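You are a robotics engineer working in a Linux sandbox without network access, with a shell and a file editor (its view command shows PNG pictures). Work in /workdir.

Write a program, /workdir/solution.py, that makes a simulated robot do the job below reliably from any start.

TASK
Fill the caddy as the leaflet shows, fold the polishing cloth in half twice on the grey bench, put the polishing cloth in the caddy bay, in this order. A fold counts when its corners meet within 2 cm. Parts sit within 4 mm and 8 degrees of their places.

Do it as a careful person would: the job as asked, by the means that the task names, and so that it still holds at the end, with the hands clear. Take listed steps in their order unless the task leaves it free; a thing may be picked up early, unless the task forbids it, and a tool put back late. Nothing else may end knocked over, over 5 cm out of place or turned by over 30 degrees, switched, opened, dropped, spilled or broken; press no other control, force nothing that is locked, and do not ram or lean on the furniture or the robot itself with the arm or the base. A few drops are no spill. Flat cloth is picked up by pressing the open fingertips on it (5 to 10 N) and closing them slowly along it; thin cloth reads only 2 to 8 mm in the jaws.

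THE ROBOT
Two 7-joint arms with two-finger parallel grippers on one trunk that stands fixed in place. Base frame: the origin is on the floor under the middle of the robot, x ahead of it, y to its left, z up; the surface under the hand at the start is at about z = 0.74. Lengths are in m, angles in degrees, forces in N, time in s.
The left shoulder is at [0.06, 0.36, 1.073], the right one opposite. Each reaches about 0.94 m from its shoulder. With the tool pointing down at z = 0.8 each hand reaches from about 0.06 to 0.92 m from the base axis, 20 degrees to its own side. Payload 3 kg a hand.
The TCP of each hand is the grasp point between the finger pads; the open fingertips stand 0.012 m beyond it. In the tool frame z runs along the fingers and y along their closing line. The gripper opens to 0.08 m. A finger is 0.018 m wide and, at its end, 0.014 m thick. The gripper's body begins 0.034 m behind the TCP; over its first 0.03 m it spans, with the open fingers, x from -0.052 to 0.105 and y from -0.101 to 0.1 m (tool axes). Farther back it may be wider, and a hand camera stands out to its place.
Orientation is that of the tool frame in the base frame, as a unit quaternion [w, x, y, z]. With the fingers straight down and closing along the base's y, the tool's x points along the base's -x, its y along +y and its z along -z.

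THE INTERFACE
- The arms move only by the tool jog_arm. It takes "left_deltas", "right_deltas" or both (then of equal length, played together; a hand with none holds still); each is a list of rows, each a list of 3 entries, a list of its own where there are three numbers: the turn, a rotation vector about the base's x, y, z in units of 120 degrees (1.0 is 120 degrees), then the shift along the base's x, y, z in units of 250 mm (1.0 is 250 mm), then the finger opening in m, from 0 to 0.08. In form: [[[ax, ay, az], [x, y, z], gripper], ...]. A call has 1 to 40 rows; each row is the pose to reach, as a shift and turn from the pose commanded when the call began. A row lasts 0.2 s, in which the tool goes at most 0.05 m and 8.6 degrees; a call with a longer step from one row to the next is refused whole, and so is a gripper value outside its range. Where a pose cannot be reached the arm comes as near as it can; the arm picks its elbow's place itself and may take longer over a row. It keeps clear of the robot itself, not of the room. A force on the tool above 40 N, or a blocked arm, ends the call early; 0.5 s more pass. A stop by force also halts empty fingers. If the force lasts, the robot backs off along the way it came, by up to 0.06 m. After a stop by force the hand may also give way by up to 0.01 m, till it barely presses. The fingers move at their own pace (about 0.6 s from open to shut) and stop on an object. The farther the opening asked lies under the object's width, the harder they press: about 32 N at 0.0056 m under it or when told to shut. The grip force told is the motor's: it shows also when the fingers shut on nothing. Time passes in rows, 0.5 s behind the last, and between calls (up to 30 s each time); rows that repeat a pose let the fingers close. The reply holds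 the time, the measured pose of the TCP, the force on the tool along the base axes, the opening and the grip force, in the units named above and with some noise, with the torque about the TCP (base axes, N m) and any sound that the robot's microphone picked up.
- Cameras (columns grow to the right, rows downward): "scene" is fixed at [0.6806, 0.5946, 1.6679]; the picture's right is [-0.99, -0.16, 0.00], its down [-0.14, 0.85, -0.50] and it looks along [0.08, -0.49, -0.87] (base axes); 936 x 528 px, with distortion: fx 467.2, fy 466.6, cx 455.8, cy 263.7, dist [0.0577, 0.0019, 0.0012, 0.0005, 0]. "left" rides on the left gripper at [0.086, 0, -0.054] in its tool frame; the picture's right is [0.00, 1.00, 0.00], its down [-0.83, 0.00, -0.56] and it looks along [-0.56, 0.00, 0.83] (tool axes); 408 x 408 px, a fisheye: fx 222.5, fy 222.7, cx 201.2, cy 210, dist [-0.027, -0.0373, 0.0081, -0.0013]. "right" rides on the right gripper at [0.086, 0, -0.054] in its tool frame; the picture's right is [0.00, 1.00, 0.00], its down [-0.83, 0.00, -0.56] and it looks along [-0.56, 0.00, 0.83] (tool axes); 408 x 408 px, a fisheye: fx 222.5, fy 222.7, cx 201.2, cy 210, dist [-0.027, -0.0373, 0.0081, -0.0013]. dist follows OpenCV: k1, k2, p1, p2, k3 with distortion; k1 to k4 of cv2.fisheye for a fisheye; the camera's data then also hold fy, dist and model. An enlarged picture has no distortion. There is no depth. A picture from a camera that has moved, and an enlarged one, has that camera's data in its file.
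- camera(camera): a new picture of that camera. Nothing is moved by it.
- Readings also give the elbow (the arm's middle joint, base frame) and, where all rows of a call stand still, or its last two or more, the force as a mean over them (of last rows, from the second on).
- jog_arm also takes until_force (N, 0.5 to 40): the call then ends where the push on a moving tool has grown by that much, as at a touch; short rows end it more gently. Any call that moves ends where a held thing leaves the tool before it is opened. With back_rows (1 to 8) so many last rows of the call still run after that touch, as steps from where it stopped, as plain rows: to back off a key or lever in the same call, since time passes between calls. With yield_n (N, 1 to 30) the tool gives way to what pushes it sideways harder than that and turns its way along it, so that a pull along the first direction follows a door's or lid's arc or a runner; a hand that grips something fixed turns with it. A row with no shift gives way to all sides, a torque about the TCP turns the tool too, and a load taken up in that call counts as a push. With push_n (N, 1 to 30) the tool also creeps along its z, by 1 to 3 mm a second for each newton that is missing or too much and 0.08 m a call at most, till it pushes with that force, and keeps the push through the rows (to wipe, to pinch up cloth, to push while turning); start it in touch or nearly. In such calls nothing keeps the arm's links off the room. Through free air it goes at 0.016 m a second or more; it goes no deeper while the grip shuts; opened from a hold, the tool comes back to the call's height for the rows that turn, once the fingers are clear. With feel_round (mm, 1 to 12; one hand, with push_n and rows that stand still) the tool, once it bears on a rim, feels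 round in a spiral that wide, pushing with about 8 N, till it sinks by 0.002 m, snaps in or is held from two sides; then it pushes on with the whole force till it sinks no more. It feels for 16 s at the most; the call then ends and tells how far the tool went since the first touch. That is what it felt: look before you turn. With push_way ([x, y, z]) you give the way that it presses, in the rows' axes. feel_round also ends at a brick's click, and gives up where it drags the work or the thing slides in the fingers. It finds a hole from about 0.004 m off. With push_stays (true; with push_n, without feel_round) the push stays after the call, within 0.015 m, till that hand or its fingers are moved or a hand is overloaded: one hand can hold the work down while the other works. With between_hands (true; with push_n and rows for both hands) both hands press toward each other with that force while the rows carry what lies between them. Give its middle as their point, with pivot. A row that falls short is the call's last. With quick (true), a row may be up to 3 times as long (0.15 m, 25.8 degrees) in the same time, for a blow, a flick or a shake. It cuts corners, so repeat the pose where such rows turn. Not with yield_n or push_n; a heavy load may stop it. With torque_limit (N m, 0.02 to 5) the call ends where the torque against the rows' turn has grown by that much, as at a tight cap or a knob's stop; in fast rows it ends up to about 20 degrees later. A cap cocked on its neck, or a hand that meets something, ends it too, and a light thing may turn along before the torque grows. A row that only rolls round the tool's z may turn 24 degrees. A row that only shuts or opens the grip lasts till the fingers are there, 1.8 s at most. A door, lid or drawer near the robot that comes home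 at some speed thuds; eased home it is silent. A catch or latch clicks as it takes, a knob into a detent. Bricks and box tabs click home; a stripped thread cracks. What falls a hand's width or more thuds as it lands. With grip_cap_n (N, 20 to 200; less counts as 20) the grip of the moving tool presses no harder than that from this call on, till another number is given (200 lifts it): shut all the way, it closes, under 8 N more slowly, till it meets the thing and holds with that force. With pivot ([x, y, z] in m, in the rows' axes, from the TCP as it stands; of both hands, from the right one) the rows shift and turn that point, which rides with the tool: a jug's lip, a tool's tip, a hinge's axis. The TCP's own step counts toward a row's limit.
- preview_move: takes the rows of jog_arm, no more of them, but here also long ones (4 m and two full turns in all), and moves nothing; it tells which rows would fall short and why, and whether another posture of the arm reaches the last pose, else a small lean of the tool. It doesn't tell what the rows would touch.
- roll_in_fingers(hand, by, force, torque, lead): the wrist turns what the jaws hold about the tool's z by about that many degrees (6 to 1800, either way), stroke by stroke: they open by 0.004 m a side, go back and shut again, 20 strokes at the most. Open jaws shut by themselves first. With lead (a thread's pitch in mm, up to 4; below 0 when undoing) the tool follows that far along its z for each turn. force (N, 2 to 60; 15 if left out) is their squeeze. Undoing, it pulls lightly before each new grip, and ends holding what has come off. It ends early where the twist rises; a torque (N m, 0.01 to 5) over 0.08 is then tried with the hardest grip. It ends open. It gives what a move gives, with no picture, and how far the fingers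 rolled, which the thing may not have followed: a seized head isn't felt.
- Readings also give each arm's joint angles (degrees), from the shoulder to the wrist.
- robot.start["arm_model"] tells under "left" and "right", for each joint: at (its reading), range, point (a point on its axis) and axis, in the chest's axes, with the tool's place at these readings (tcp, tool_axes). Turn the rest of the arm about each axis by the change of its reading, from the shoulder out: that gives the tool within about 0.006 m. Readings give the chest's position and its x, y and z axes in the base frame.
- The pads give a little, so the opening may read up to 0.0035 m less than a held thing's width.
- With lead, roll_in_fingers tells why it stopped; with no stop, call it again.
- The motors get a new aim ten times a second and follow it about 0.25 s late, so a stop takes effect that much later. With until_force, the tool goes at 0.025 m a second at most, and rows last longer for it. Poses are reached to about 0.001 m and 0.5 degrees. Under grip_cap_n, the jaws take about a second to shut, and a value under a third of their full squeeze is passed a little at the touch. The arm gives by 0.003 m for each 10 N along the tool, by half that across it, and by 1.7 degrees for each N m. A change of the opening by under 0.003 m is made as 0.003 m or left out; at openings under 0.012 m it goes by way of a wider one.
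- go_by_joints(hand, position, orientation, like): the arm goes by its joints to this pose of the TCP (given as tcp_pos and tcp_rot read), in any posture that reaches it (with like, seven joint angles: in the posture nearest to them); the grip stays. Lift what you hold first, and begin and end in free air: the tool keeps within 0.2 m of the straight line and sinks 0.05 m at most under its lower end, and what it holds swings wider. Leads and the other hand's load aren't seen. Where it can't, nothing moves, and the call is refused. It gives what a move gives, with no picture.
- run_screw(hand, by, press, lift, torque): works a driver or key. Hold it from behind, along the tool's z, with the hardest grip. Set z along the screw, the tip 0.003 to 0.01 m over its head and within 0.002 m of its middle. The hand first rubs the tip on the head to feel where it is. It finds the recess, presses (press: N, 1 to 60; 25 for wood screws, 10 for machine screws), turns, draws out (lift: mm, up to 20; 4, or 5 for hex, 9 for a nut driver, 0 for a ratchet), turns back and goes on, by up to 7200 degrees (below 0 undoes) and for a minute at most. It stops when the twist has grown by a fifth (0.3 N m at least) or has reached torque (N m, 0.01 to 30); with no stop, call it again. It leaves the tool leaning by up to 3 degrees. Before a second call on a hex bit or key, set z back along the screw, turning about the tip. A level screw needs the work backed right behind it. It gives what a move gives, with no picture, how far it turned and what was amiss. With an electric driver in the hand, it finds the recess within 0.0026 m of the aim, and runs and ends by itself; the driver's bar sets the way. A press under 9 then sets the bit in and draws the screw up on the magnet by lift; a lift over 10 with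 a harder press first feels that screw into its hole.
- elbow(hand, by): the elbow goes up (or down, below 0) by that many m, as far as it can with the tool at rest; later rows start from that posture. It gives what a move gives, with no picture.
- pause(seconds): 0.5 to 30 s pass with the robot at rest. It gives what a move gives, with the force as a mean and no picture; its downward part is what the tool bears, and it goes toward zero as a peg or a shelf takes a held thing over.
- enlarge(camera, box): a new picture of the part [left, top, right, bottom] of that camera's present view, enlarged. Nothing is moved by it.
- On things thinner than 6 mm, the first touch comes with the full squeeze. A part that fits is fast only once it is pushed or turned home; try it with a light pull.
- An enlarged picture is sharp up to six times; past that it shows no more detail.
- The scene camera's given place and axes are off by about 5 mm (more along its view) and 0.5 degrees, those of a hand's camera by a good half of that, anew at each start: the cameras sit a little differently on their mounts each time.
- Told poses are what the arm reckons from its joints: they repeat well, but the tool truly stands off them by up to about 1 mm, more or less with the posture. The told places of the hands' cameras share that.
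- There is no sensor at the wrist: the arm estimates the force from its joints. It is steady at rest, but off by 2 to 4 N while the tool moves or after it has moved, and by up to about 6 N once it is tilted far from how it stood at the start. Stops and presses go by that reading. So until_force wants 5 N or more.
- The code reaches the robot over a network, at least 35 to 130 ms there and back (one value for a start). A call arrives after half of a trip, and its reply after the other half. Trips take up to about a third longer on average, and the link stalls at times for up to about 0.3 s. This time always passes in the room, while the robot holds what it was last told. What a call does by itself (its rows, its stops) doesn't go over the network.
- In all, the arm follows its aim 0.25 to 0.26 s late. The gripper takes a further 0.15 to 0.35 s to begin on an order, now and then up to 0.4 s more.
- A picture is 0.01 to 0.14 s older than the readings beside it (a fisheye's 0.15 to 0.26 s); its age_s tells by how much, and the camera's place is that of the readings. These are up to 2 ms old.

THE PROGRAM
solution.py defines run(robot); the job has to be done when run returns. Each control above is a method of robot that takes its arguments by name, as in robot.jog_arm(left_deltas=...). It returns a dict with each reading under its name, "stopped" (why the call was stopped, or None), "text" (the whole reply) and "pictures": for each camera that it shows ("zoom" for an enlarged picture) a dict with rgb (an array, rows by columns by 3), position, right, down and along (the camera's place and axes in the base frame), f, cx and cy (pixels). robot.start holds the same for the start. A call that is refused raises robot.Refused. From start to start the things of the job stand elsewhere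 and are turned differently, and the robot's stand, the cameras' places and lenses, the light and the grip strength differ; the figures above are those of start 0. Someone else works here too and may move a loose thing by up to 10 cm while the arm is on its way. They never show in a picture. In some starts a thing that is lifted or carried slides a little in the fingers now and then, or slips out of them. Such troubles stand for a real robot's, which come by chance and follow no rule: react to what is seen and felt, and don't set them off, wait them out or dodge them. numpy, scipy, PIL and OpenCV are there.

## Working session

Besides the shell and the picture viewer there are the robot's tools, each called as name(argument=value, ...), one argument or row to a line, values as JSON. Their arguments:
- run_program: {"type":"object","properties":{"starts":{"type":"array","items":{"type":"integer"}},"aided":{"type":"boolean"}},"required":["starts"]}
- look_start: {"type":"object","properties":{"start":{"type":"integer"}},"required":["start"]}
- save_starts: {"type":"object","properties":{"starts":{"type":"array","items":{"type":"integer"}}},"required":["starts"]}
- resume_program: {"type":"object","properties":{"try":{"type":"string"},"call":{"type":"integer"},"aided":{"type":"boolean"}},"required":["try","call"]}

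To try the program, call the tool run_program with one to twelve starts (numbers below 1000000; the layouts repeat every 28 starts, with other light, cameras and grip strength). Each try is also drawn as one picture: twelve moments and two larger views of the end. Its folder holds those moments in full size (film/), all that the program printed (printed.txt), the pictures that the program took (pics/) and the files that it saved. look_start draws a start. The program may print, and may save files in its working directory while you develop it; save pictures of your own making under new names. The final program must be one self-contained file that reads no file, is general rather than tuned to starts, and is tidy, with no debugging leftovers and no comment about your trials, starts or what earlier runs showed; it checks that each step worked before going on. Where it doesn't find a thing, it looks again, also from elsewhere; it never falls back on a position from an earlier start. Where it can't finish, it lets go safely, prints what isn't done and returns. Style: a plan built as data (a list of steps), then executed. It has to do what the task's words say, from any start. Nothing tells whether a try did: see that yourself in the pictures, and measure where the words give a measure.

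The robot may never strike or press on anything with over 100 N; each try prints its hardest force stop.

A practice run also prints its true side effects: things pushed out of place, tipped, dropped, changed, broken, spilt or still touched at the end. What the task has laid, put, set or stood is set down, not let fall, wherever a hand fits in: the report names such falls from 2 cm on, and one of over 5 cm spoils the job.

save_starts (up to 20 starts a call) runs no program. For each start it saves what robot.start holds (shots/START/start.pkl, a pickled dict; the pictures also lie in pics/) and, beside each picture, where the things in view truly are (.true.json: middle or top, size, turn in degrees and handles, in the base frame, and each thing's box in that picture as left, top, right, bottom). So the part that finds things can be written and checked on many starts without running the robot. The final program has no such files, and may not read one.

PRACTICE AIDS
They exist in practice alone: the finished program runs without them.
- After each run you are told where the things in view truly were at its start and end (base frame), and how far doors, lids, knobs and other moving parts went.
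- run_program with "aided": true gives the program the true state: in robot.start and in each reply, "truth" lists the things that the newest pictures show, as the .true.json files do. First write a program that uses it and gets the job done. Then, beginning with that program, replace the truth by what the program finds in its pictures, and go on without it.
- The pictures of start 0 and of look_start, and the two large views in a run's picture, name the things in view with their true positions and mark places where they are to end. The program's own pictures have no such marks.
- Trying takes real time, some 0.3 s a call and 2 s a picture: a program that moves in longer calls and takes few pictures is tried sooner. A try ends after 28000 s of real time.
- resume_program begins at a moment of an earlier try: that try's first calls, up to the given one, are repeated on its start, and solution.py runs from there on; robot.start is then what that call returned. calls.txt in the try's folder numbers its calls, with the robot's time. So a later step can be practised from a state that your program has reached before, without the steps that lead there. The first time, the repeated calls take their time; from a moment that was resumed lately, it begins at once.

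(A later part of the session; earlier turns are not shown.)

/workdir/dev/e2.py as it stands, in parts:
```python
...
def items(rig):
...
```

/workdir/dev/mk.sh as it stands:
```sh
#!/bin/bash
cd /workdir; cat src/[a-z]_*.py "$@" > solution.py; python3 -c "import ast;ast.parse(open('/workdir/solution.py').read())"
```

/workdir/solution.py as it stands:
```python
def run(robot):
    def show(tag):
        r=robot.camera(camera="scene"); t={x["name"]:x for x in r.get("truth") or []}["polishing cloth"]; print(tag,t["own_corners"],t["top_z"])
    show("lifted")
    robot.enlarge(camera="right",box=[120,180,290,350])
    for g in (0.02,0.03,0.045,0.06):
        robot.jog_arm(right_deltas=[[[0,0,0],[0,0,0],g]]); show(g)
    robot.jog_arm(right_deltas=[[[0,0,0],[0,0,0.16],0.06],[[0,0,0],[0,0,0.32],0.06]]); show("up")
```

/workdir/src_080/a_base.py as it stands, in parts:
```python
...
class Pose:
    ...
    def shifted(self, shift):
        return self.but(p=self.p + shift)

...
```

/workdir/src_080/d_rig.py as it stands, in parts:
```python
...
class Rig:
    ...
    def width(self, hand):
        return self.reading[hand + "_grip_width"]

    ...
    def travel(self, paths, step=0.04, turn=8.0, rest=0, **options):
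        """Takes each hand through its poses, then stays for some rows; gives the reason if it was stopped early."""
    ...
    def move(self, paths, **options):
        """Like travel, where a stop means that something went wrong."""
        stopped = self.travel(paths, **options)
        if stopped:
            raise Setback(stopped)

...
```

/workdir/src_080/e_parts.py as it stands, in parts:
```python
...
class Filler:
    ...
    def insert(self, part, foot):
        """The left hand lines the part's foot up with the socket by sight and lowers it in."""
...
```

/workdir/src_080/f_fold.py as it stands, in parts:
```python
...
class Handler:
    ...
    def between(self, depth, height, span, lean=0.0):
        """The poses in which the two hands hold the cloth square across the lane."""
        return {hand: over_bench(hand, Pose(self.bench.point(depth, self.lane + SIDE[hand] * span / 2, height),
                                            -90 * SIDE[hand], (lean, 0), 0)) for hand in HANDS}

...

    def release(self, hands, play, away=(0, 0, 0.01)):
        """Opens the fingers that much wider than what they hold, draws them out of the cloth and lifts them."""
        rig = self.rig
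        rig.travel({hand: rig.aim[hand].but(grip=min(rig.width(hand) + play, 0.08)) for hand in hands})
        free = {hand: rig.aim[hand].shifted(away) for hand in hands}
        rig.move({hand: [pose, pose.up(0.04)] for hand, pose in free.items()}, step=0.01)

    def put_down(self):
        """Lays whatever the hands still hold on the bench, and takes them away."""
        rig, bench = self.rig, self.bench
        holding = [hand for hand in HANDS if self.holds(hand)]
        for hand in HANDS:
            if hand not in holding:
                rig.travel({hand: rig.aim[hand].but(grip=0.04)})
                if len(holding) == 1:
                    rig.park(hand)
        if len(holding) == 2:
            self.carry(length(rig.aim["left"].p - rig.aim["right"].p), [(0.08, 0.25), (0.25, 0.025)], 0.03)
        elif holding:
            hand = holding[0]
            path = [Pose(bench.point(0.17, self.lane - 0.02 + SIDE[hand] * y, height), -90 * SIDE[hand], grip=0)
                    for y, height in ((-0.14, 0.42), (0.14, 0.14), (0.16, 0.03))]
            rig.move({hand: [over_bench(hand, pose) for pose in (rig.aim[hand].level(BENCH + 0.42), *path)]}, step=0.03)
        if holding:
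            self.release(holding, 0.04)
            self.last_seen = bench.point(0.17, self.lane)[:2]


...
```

```bash
cd /workdir; python3 - <<'P'
import sys; sys.path.insert(0,'dev')
from ed import *
between('f_fold.py','    def release(self, hands, play','    def put_down(self):','''    def release(self, hands, play, away=(0, 0, 0.01)):
        """Opens the fingers that much wider than what they hold, draws them out, and lifts them as they open wide."""
        rig = self.rig
        rig.travel({hand: rig.aim[hand].but(grip=min(rig.width(hand) + play, 0.06)) for hand in hands})
        free = {hand: rig.aim[hand].shifted(away) for hand in hands}
        rig.move({hand: [pose, pose.up(0.04).but(grip=pose.grip + 0.02)] for hand, pose in free.items()}, step=0.01)

''')
P
cat > /tmp/cm.py <<'P'
import sys,re,cv2,numpy as np
run,lo=sys.argv[1],int(sys.argv[2]); L=open(f'/workdir/runs/{run}/log.txt').read().split('\n'); ims=[]
for i,l in enumerate(L):
    m=re.match(r' == take_up at call (\d+)',l)
    if m and int(m[1])>=lo:
        im=cv2.imread(f'/workdir/runs/{run}/c{int(m[1]):03d}.png')
        if im is None: continue
        im=cv2.resize(im,(300,300),interpolation=cv2.INTER_AREA); cv2.putText(im,m[1],(5,20),0,0.7,(0,255,255),2); ims.append(im)
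cols=5
while len(ims)%cols: ims.append(np.zeros_like(ims[0]))
cv2.imwrite('/tmp/m.png',np.vstack([np.hstack(ims[i:i+cols]) for i in range(0,len(ims),cols)]))
P
python3 /tmp/cm.py 081_start1028 350
```

```text
(no output)
```

View /tmp/m.png

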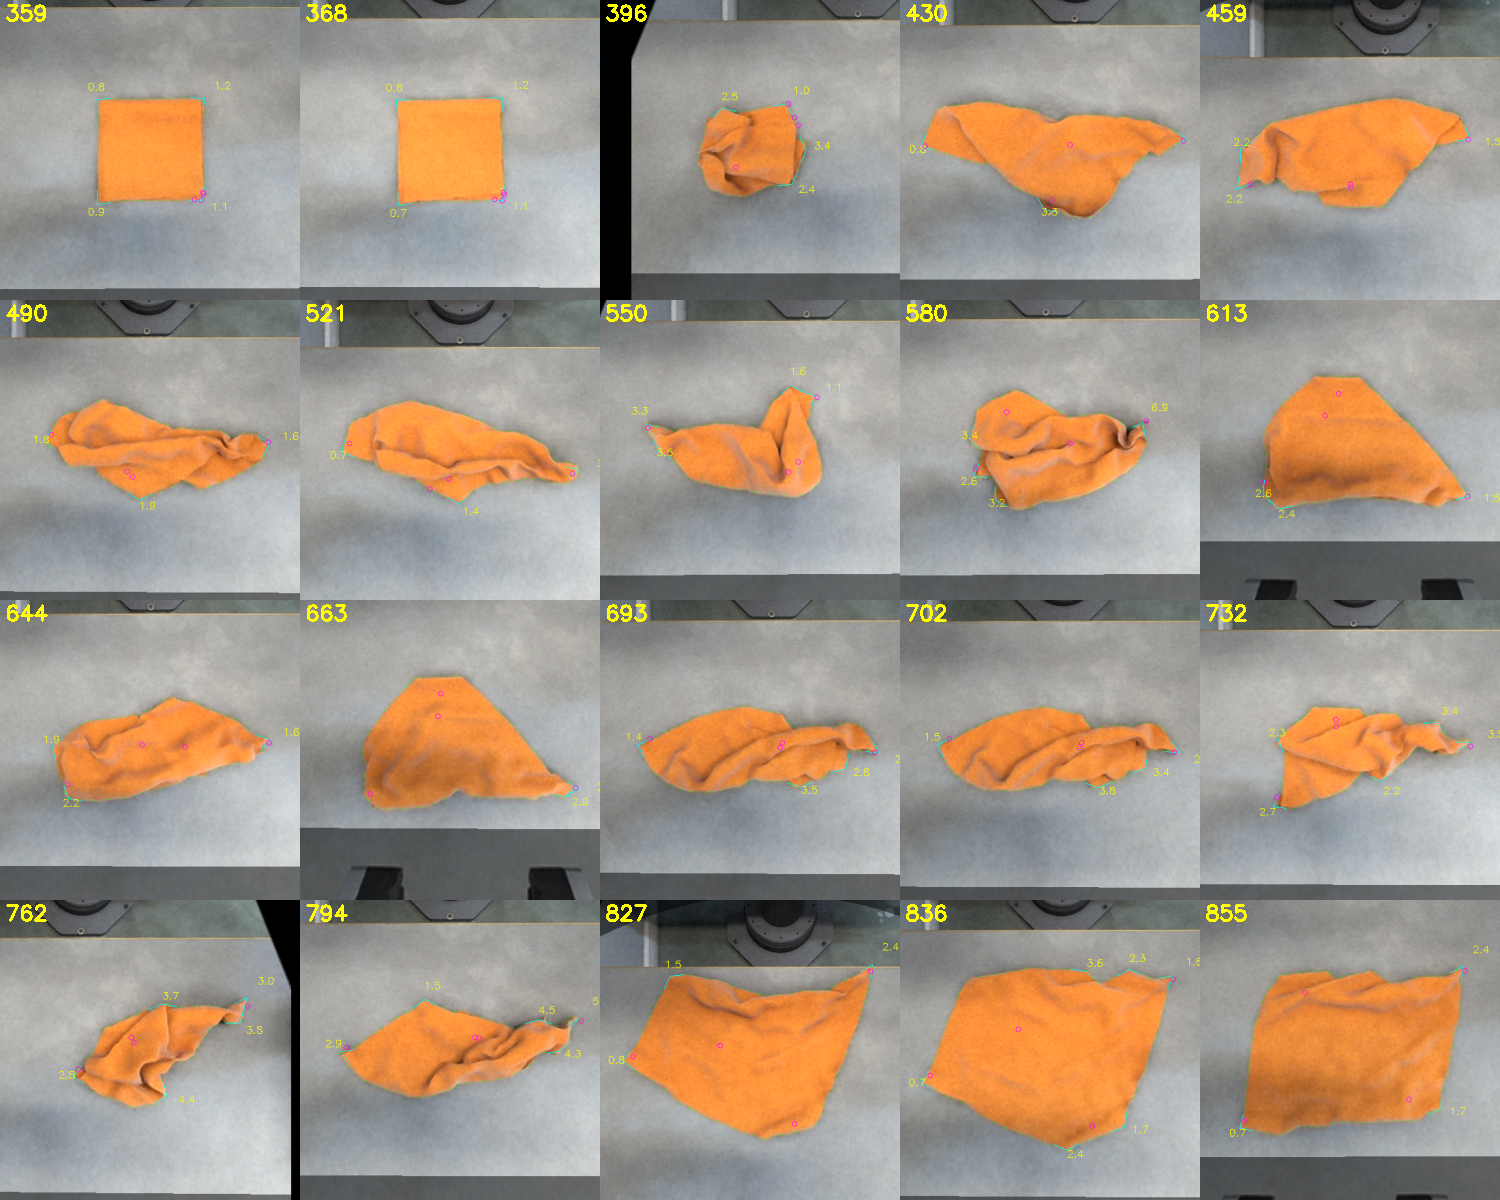

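```bash
cd /workdir; dev/mk.sh; wc -l solution.py; awk 'length>120' solution.py; diff solution.py solution_080.py; ls
```

```text
1888 solution.py
1447c1447
<         """Opens the fingers that much wider than what they hold, draws them out, and lifts them as they open wide."""
---
>         """Opens the fingers that much wider than what they hold, draws them out of the cloth and lifts them."""
1449c1449
<         rig.travel({hand: rig.aim[hand].but(grip=min(rig.width(hand) + play, 0.06)) for hand in hands})
---
>         rig.travel({hand: rig.aim[hand].but(grip=min(rig.width(hand) + play, 0.08)) for hand in hands})
1451c1451
<         rig.move({hand: [pose, pose.up(0.04).but(grip=pose.grip + 0.02)] for hand, pose in free.items()}, step=0.01)
---
>         rig.move({hand: [pose, pose.up(0.04)] for hand, pose in free.items()}, step=0.01)
dev
out
pics
runs
shots
solution.py
solution_064.py
solution_070.py
solution_080.py
src
src_046
src_051
src_054
src_055
src_056
src_061
src_063
src_064
src_070
src_080
start0
```

```bash
cd /workdir; sed -n 1,480p solution.py
```

```text
"""Fill the care caddy, fold the polishing cloth in half twice and lay it in the caddy's bay.

The job is a list of steps (make_plan), each of which looks, acts and checks its result; execute works through it.
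Lengths are in metres and angles in degrees, in the robot's base frame.
"""
from collections import Counter
from contextlib import suppress
from dataclasses import dataclass, replace
from functools import partial
from itertools import permutations, product
from typing import Callable

import cv2
import numpy as np
from scipy import ndimage
from scipy.optimize import least_squares
from scipy.spatial.transform import Rotation

UP = np.array([0.0, 0.0, 1.0])

# The robot.
HANDS = ("left", "right")
SIDE = {"left": 1, "right": -1}
SHOULDER = {hand: np.array([0.06, 0.36 * SIDE[hand], 1.073]) for hand in HANDS}
FULL_STRETCH = 0.70    # from the shoulder to the wrist
FINGERS_DOWN = np.diag([-1.0, 1.0, -1.0])

# The hand in the tool frame: its camera, points on the underside of its body, and points on the end of a finger.
CAMERA_IN_TOOL = np.array([0.086, 0.0, -0.054])
CAMERA_AXES = np.array([[0, 1, 0], [-0.827, 0, -0.562], [-0.562, 0, 0.827]])
HAND_BODY = np.array([[x, y, -0.034] for x in (-0.03, 0, 0.03) for y in np.linspace(-0.1, 0.1, 11)]
                     + [[x, y, -0.034] for x in (-0.052, 0.065, 0.085, 0.105) for y in (-0.022, 0, 0.022)])
FINGER_END = np.array([[x, y, 0.012] for x in np.linspace(-0.009, 0.009, 4) for y in np.linspace(0, 0.014, 4)])

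# Heights: the bench's top, the TCP with the fingertips on flat cloth, and the TCP above all things on the bench.
BENCH = 0.74
TOUCH = BENCH + 0.014
CLEAR_HEIGHT = BENCH + 0.135

# The things. The row of sockets and the bay lie on either side of the caddy's middle.
CADDY_TOP = BENCH + 0.024
CADDY_FLOOR = BENCH + 0.004
CADDY_SIZE = np.array([0.2, 0.256])
SOCKET_ROW = 0.098
BAY_OFFSET = -0.028
BAY_SIDE = 0.192
CLOTH_SIDE = 0.29
CLOTH_HUE = (23, 14)


@dataclass(frozen=True)
class Part:
    """A round part and the socket that the leaflet shows it in."""
    name: str
    hue: tuple            # middle and half width of its colour
    bands: tuple          # from the foot up: top height, radius, whether it has that colour
    grip_height: float
    socket: float         # place along the row of sockets
    socket_radius: float

    @property
    def radius(self):
        return self.bands[0][1]

    @property
    def height(self):
        return self.bands[-1][0]

    @property
    def colour_middle(self):
        tops, _, coloured = np.transpose(self.bands)
        spans = np.diff(tops, prepend=0)
        return np.average(tops - spans / 2, weights=spans * coloured)


SPRAY = Part("pocket spray", hue=(208, 22), grip_height=0.066, socket=-0.0655, socket_radius=0.017,
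             bands=((0.027, 0.016, True), (0.061, 0.016, False), (0.068, 0.016, True), (0.073, 0.012, True),
                    (0.085, 0.0095, False), (0.098, 0.0065, False)))
SWABS = Part("swab tube", hue=(130, 30), grip_height=0.05, socket=0.0045, socket_radius=0.0115,
             bands=((0.026, 0.0105, False), (0.072, 0.0105, True)))
BRUSH = Part("dusting brush", hue=(358, 11), grip_height=0.054, socket=0.0685, socket_radius=0.0135,
             bands=((0.047, 0.012, True), (0.062, 0.0115, False), (0.083, 0.013, False)))
PARTS = (SPRAY, SWABS, BRUSH)    # in the leaflet's order
FOOT_ROUNDING = 0.0015           # by which the edge of a part's foot shows within its wall


class Setback(Exception):
    """An attempt went wrong; the step looks again and has another go."""


class Undone(Setback):
    """The cloth is not as the step needs it or should have left it, and has to be spread out again."""


class Unfinished(Exception):
    """A step cannot be completed."""


# ---------------------------------------------------------------- geometry

def length(v):
    return np.linalg.norm(v, axis=-1)


def unit(v):
    return np.asarray(v, float) / max(length(v), 1e-9)


def heading(angle):
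    return np.stack([np.cos(np.radians(angle)), np.sin(np.radians(angle))], -1)


def angle_of(v):
    return np.degrees(np.arctan2(v[1], v[0]))


def turned(xy, angle):
    return xy @ heading([angle, angle + 90])


def wrap(angle):
    return (angle + 180) % 360 - 180


def at(xy, z):
    """The point, or the points, on the level z."""
    xy = np.asarray(xy, float)[..., :2]
    return np.concatenate([xy, np.full(xy.shape[:-1] + (1,), float(z))], -1)


def ring(centre, radius):
    return centre + radius * at(heading(np.arange(0, 360, 45)), 0)


def cast(eye, points, z):
    """Where the lines of sight from eye through the points meet the level z."""
    rays = points - eye
    return (eye + rays * (z - eye[2]) / rays[..., 2:])[..., :2]


def lean_matrix(lean):
    return Rotation.from_rotvec([lean[1], -lean[0], 0], degrees=True).as_matrix()


class Pose:
    """A hand: TCP, yaw (0: camera toward the robot), lean (the way the fingers point) and opening."""

    def __init__(self, p, yaw=0.0, lean=(0, 0), grip=0.08):
        self.p, self.yaw, self.lean, self.grip = np.array(p, float), float(yaw), np.array(lean, float), float(grip)

    @classmethod
    def from_axes(cls, p, axes, near_yaw, grip):
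        lean = unit(axes[:2, 2]) * np.degrees(np.arccos(np.clip(-axes[2, 2], -1, 1)))
        yaw = angle_of((lean_matrix(lean).T @ axes @ FINGERS_DOWN)[:, 0])
        return cls(p, near_yaw + wrap(yaw - near_yaw), lean, grip)

    @classmethod
    def pitched(cls, p, yaw, pitch, grip=0.08):
        """Leaning about the closing line; a positive pitch points the fingers away from the camera's side."""
        return cls(p, yaw, heading(yaw) * pitch, grip)

    @property
    def axes(self):
        return lean_matrix(self.lean) @ Rotation.from_euler("z", self.yaw, degrees=True).as_matrix() @ FINGERS_DOWN

    @property
    def underside(self):
        """The points of the hand that are the first to meet what lies under it."""
        finger = FINGER_END + [0, self.grip / 2, 0]
        return self.p + np.vstack([HAND_BODY, finger, finger * [1, -1, 1]]) @ self.axes.T

    def but(self, **changes):
        return Pose(**{**vars(self), **changes})

    def tipped(self, lean):
        return Pose.from_axes(self.p, lean_matrix(lean) @ self.axes, self.yaw, self.grip)

    def shifted(self, shift):
        return self.but(p=self.p + shift)

    def up(self, rise):
        return self.shifted([0, 0, rise])

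    def level(self, z):
        return self.but(p=at(self.p, z))

    def turn_to(self, other):
        return abs(other.yaw - self.yaw) + length(other.lean - self.lean)

    def toward(self, goal, share):
        return Pose(self.p + (goal.p - self.p) * share, self.yaw + (goal.yaw - self.yaw) * share,
                    self.lean + (goal.lean - self.lean) * share, goal.grip)


def other_hand(hand):
    return HANDS[hand == "left"]


def azimuth(hand, xy):
    """The heading from the hand's shoulder to the point."""
    return angle_of(np.asarray(xy)[:2] - SHOULDER[hand][:2])


def reaches(hand, pose):
    """Whether the arm is long enough for the pose, and its wrist turns that far."""
    along = pose.axes[:, 2]
    span = SHOULDER[hand] - (pose.p - 0.207 * along)
    stretch = length(span - 0.088 * unit(span - along * (span @ along)))
    twist = SIDE[hand] * (pose.yaw - azimuth(hand, pose.p))
    return stretch <= FULL_STRETCH and -200 <= twist <= 110


def wrist_yaw(hand, xy, yaw):
    """The same yaw, give or take full turns, as near to the middle of the wrist's range as it can be."""
    middle = azimuth(hand, xy) - 45 * SIDE[hand]
    return middle + wrap(yaw - middle)


def least_pitch(hand, points, yaw):
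    """The smallest pitch with which the hand reaches all points, or None."""
    for pitch in sorted(range(-20, 36), key=abs):
        if all(reaches(hand, Pose.pitched(p, yaw, pitch)) for p in points):
            return pitch
    return None


def within_reach(hand, pose):
    """The pose, leaning outward as far as the arm needs."""
    outward = heading(azimuth(hand, pose.p))
    leaning = [pose.but(lean=pose.lean + outward * extra) for extra in range(0, 61, 2)]
    return next((option for option in leaning if reaches(hand, option)), pose)


def over_bench(hand, pose):
    """The pose within reach, raised so far that the leaning hand's body clears the bench."""
    pose = within_reach(hand, pose)
    body = np.array([[x, y, -0.034] for x in (-0.052, 0.105) for y in (-0.101, 0.101)])
    return pose.up(max(0, BENCH + 0.006 - (pose.p + body @ pose.axes.T)[:, 2].min()))


def viewpoint(hand, target, distance, yaw=0.0, pitch=0.0, grip=0.08):
    """A pose whose camera has the target a little above the middle of its picture, clear of the fingers."""
    for extra in range(0, 41, 4):
        pose = Pose.pitched([0, 0, 0], yaw, pitch + extra, grip)
        sight = pose.axes @ unit([-0.36, 0, 0.93])
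        pose = pose.but(p=np.asarray(target) - sight * distance - pose.axes @ CAMERA_IN_TOOL)
        if reaches(hand, pose):
            break
    return pose


# ---------------------------------------------------------------- pictures

class Picture:
    """A hand camera's picture, corrected by the measured error of the camera's mount."""

    def __init__(self, data, tool, mount):
        self.data, self.tool = data, tool
        self.eye = data["position"] + tool @ mount[:3]
        turn = Rotation.from_rotvec(tool @ mount[3:]).as_matrix()
        self.axes = np.array([data["right"], data["down"], data["along"]]) @ turn.T

    def pixels(self, points):
        local = (points - self.eye) @ self.axes.T
        across = np.maximum(length(local[..., :2]), 1e-9)
        off_axis = np.minimum(np.arctan2(across, local[..., 2]), 1.3)
        if self.data.get("model") == "fisheye":
            radius = off_axis * np.polyval([*self.data["dist"][::-1], 1], off_axis ** 2)
        else:
            radius = np.tan(off_axis)
        focal = [self.data["f"], self.data.get("fy", self.data["f"])]
        return local[..., :2] * (radius / across)[..., None] * focal + [self.data["cx"], self.data["cy"]]

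    def shows(self, points):
        """Whether the points lie in the picture, on the side that the fingers leave free."""
        uv = self.pixels(points)
        inside = (uv > 1).all(-1) & (uv < np.array(self.data["rgb"].shape[1::-1]) - 2).all(-1)
        ray = (points - self.eye) @ self.tool
        ray = ray / length(ray)[..., None]
        return inside & (ray @ CAMERA_AXES[2] > 0.56) & (-ray[..., 0] < 1.05 * ray[..., 2])


class Map:
    """A picture redrawn on a level plane, with rows along x and columns along y."""

    def __init__(self, picture, middle, half, z, cell):
        self.eye, self.z, self.cell = picture.eye, z, cell
        self.low = np.asarray(middle, float)[:2] - half
        counts = np.round(2 * np.ones(2) * half / cell).astype(int) + 1
        self.xy = self.low + cell * np.moveaxis(np.indices(counts), 0, -1)
        points = at(self.xy, z)
        uv = picture.pixels(points).astype(np.float32)
        self.rgb = cv2.remap(picture.data["rgb"].astype(np.float32), uv[..., 0], uv[..., 1], cv2.INTER_LINEAR)
        self.seen = picture.shows(points)
        self.light = np.log(self.rgb.mean(-1) + 6)

    def index(self, xy):
        return (xy - self.low) / self.cell

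    def sample(self, layer, xy):
        return ndimage.map_coordinates(layer, np.moveaxis(self.index(xy), -1, 0), order=1, mode="nearest")

    def filled(self, outline):
        """A mask of the convex shape with this outline."""
        mask = np.zeros(self.seen.shape, np.uint8)
        hull = cv2.convexHull(np.round(16 * self.index(outline)[:, ::-1]).astype(np.int32))
        return cv2.fillConvexPoly(mask, hull, 1, shift=4).astype(bool)

    def coloured(self, hue, spread, saturation, darkest=0.1):
        """A mask of the cells with this hue, once the colour cast of the grey bench is taken out."""
        lit = self.rgb[(self.rgb.min(-1) > 25) & (self.rgb.min(-1) > 0.65 * self.rgb.max(-1))]
        grey = np.median(lit, 0) if len(lit) > 50 else np.ones(3)
        hsv = cv2.cvtColor((self.rgb * grey.mean() / grey / 255).astype(np.float32), cv2.COLOR_RGB2HSV)
        return (abs(wrap(hsv[..., 0] - hue)) < spread) & (hsv[..., 1] > saturation) & (hsv[..., 2] > darkest)

    @property
    def cloth(self):
        """A mask of the cloth's orange, which turns yellow where the picture is too bright."""
        return self.coloured(*CLOTH_HUE, 0.45, 0.04) | self.coloured(35, 20, 0.3) & (self.rgb[..., 0] > 240)


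def blobs(mask):
    """The mask's connected parts, largest first."""
    labels, count = ndimage.label(mask)
    sizes = np.bincount(labels.ravel())[1:]
    return [labels == label + 1 for label in np.argsort(-sizes)[:min(count, 4)]]


def peak(values):
    """The place of the largest value, between the samples."""
    top = int(np.clip(np.argmax(values), 1, len(values) - 2))
    before, here, after = values[top - 1:top + 2]
    return top + np.clip(0.5 * (before - after) / min(before - 2 * here + after, -1e-9), -0.5, 0.5)


# ---------------------------------------------------------------- the bench's edge

def woodenness(view):
    """How much more yellow than blue each cell is."""
    return np.log(view.rgb[..., :2].mean(-1) + 6) - np.log(view.rgb[..., 2] + 6)


def find_front(picture):
    """The x of the bench's front edge, where a wooden rim runs between the floor and the grey top."""
    view = Map(picture, (0.45, picture.eye[1]), (0.3, 0.16), BENCH, 0.001)
    cloth = ndimage.binary_dilation(ndimage.binary_opening(view.cloth, iterations=4), iterations=16)
    wood = np.ma.median(np.ma.array(woodenness(view), mask=cloth | ~view.seen), 1)
    rim = ndimage.gaussian_filter1d(wood.filled(0), 1.5)
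    rim = rim - np.maximum(np.roll(rim, 8), np.roll(rim, -8))
    rim[~ndimage.binary_erosion((view.seen & ~cloth).mean(1) > 0.5, iterations=10)] = 0
    return view.low[0] + view.cell * (peak(rim) + 2) if rim.max() > 0.06 else None


def trace_front(picture, front, window):
    """Points on the border between the wooden rim and the grey top."""
    view = Map(picture, (front, picture.eye[1]), (window, 0.3), BENCH, 0.0004)
    fall = -ndimage.gaussian_filter1d(woodenness(view), 2, axis=0, order=1)
    points = []
    for first in range(0, fall.shape[1] - 40, 40):
        strip = np.s_[:, first:first + 40]
        if view.seen[strip].all():
            points.append([view.low[0] + view.cell * peak(fall[strip].mean(1)), view.xy[strip][..., 1].mean(), BENCH])
    return np.array(points).reshape(-1, 3)


def fit_mount(pictures, front):
    """The error of the camera's mount with which all pictures show the edge in one place, and that place."""
    def misfit(guess):
        errors = [guess[1:] / np.repeat([0.003, 0.005], 3)]
        for picture, points in zip(pictures, traces):
            eye = picture.eye + picture.tool @ guess[1:4]
            rays = (points - picture.eye) @ Rotation.from_rotvec(picture.tool @ guess[4:]).as_matrix().T
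            errors.append((cast(eye, eye + rays, BENCH)[:, 0] - guess[0]) / 0.001)
        return np.concatenate(errors)

    traces = [trace_front(picture, front, 0.03) for picture in pictures]
    fit = least_squares(misfit, np.r_[front, np.zeros(6)], loss="cauchy", x_scale=0.003)
    if min(map(len, traces)) < 3 or np.percentile(abs(fit.fun), 75) > 1.5:
        raise Setback("the views of the bench's edge do not agree")
    return fit.x[1:], fit.x[0]


# ---------------------------------------------------------------- the caddy

@dataclass(frozen=True)
class Caddy:
    """The caddy's place; its yaw is the heading of its row of sockets."""
    centre: np.ndarray
    yaw: float

    def point(self, along, across):
        return self.centre + heading(self.yaw) * along + heading(self.yaw + 90) * across

    def socket(self, part):
        return self.point(part.socket, SOCKET_ROW)

    @property
    def bay(self):
        return self.point(0, BAY_OFFSET)

    def outside(self, xy):
        """How far the points lie outside the outer rim; below zero within it."""
        return (abs((xy - self.centre) @ heading([self.yaw, self.yaw + 90]).T) - CADDY_SIZE / 2).max(-1)

    def outside_bay(self, xy):
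        return abs((xy - self.bay) @ heading([self.yaw, self.yaw + 90]).T).max(-1) - BAY_SIDE / 2

    def gap(self, points):
        """How far the points are from the walls and the block with the sockets."""
        xy = points[..., :2]
        return np.max([self.outside(xy), -self.outside_bay(xy), points[..., 2] - CADDY_TOP], 0)

    def border(self, grow=0.0):
        """Points all round the outer rim, or that far outside it."""
        half = CADDY_SIZE / 2 + grow
        run = np.linspace(-0.9, 0.9, 16)[:, None] * CADDY_SIZE / 2
        return np.array([self.point(*(np.where(np.arange(2) == axis, sign * half, spot)))
                         for axis in (0, 1) for sign in (-1, 1) for spot in run])


def rim_contrast(view, layer, centres, radius, angles=np.arange(0, 360, 10), width=0.001):
    """For each centre, by how much the layer rises outward across the circle, angle by angle."""
    outward = heading(angles)
    rim = np.asarray(centres)[..., None, :]
    return view.sample(layer, rim + outward * (radius + width)) - view.sample(layer, rim + outward * (radius - width))


def grid_around(centre, span, step):
    offsets = np.arange(-span, span + step / 2, step)
    return centre + np.stack(np.meshgrid(offsets, offsets), -1).reshape(-1, 2)


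def best_place(score, guess, span, step):
    """The best place within span of the guess, and its score: first on a coarse grid, then on a fine one."""
    for reach, pitch in ((span, step), (step, step / 5)):
        places = grid_around(guess, reach, pitch)
        scores = score(places)
        guess = places[np.argmax(scores)]
    return guess, scores.max()


def spot_caddy(picture, front):
    """A dark rectangle of the caddy's size on the bench, roughly placed and either way round."""
    view = Map(picture, (front + 0.3, 0.28), (0.3, 0.5), CADDY_TOP - 0.008, 0.004)
    weight = view.seen.astype(np.float32)
    radius = 44
    cells = (np.moveaxis(np.indices((2 * radius + 1,) * 2), 0, -1) - radius) * view.cell
    best, caddy = 0.3, None
    for yaw in range(0, 180, 3):
        outside = (abs(cells @ heading([yaw, yaw + 90]).T) - CADDY_SIZE / 2).max(-1)
        means = []
        for band in ((outside > 0.002) & (outside < 0.016), (outside > -0.016) & (outside < -0.002)):
            kernel = (band / band.sum()).astype(np.float32)
            share = cv2.filter2D(weight, -1, kernel, borderType=cv2.BORDER_CONSTANT)
            total = cv2.filter2D(view.light * weight, -1, kernel, borderType=cv2.BORDER_CONSTANT)
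            means.append(np.where(share > 0.7, total / np.maximum(share, 0.1), np.nan))
        score = np.nan_to_num(means[0] - means[1])
        if score.max() > best:
            best, caddy = score.max(), Caddy(view.xy.reshape(-1, 2)[np.argmax(score)], yaw)
    return caddy


def find_caddy(picture, front, earlier=None):
    """The caddy by its outline; which way round it stands shows in its empty sockets, or is known from earlier."""
    rough = spot_caddy(picture, front)
    if rough is None or picture.shows(at(rough.border(), CADDY_TOP)).mean() < 0.9:
        return None
    view = Map(picture, rough.centre, 0.21, CADDY_TOP, 0.001)
    options = []
    for yaw in rough.yaw + np.arange(-5, 5.1, 0.5):
        inner, outer = (Caddy(rough.centre, yaw).border(grow) for grow in (-0.002, 0.002))
        wall_shows = ((outer - inner) * (view.eye[:2] - outer)).sum(-1, keepdims=True) > 0
        inner, outer = (np.where(wall_shows, cast(view.eye, at(xy, BENCH), CADDY_TOP), xy) for xy in (inner, outer))

        def contrast(shifts):
            steps = view.sample(view.light, shifts[:, None] + outer) - view.sample(view.light, shifts[:, None] + inner)
            return np.tanh(2 * steps).mean(-1)

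        shift, score = best_place(contrast, np.zeros(2), 0.014, 0.002)
        options.append((score, rough.centre + shift, yaw))
```

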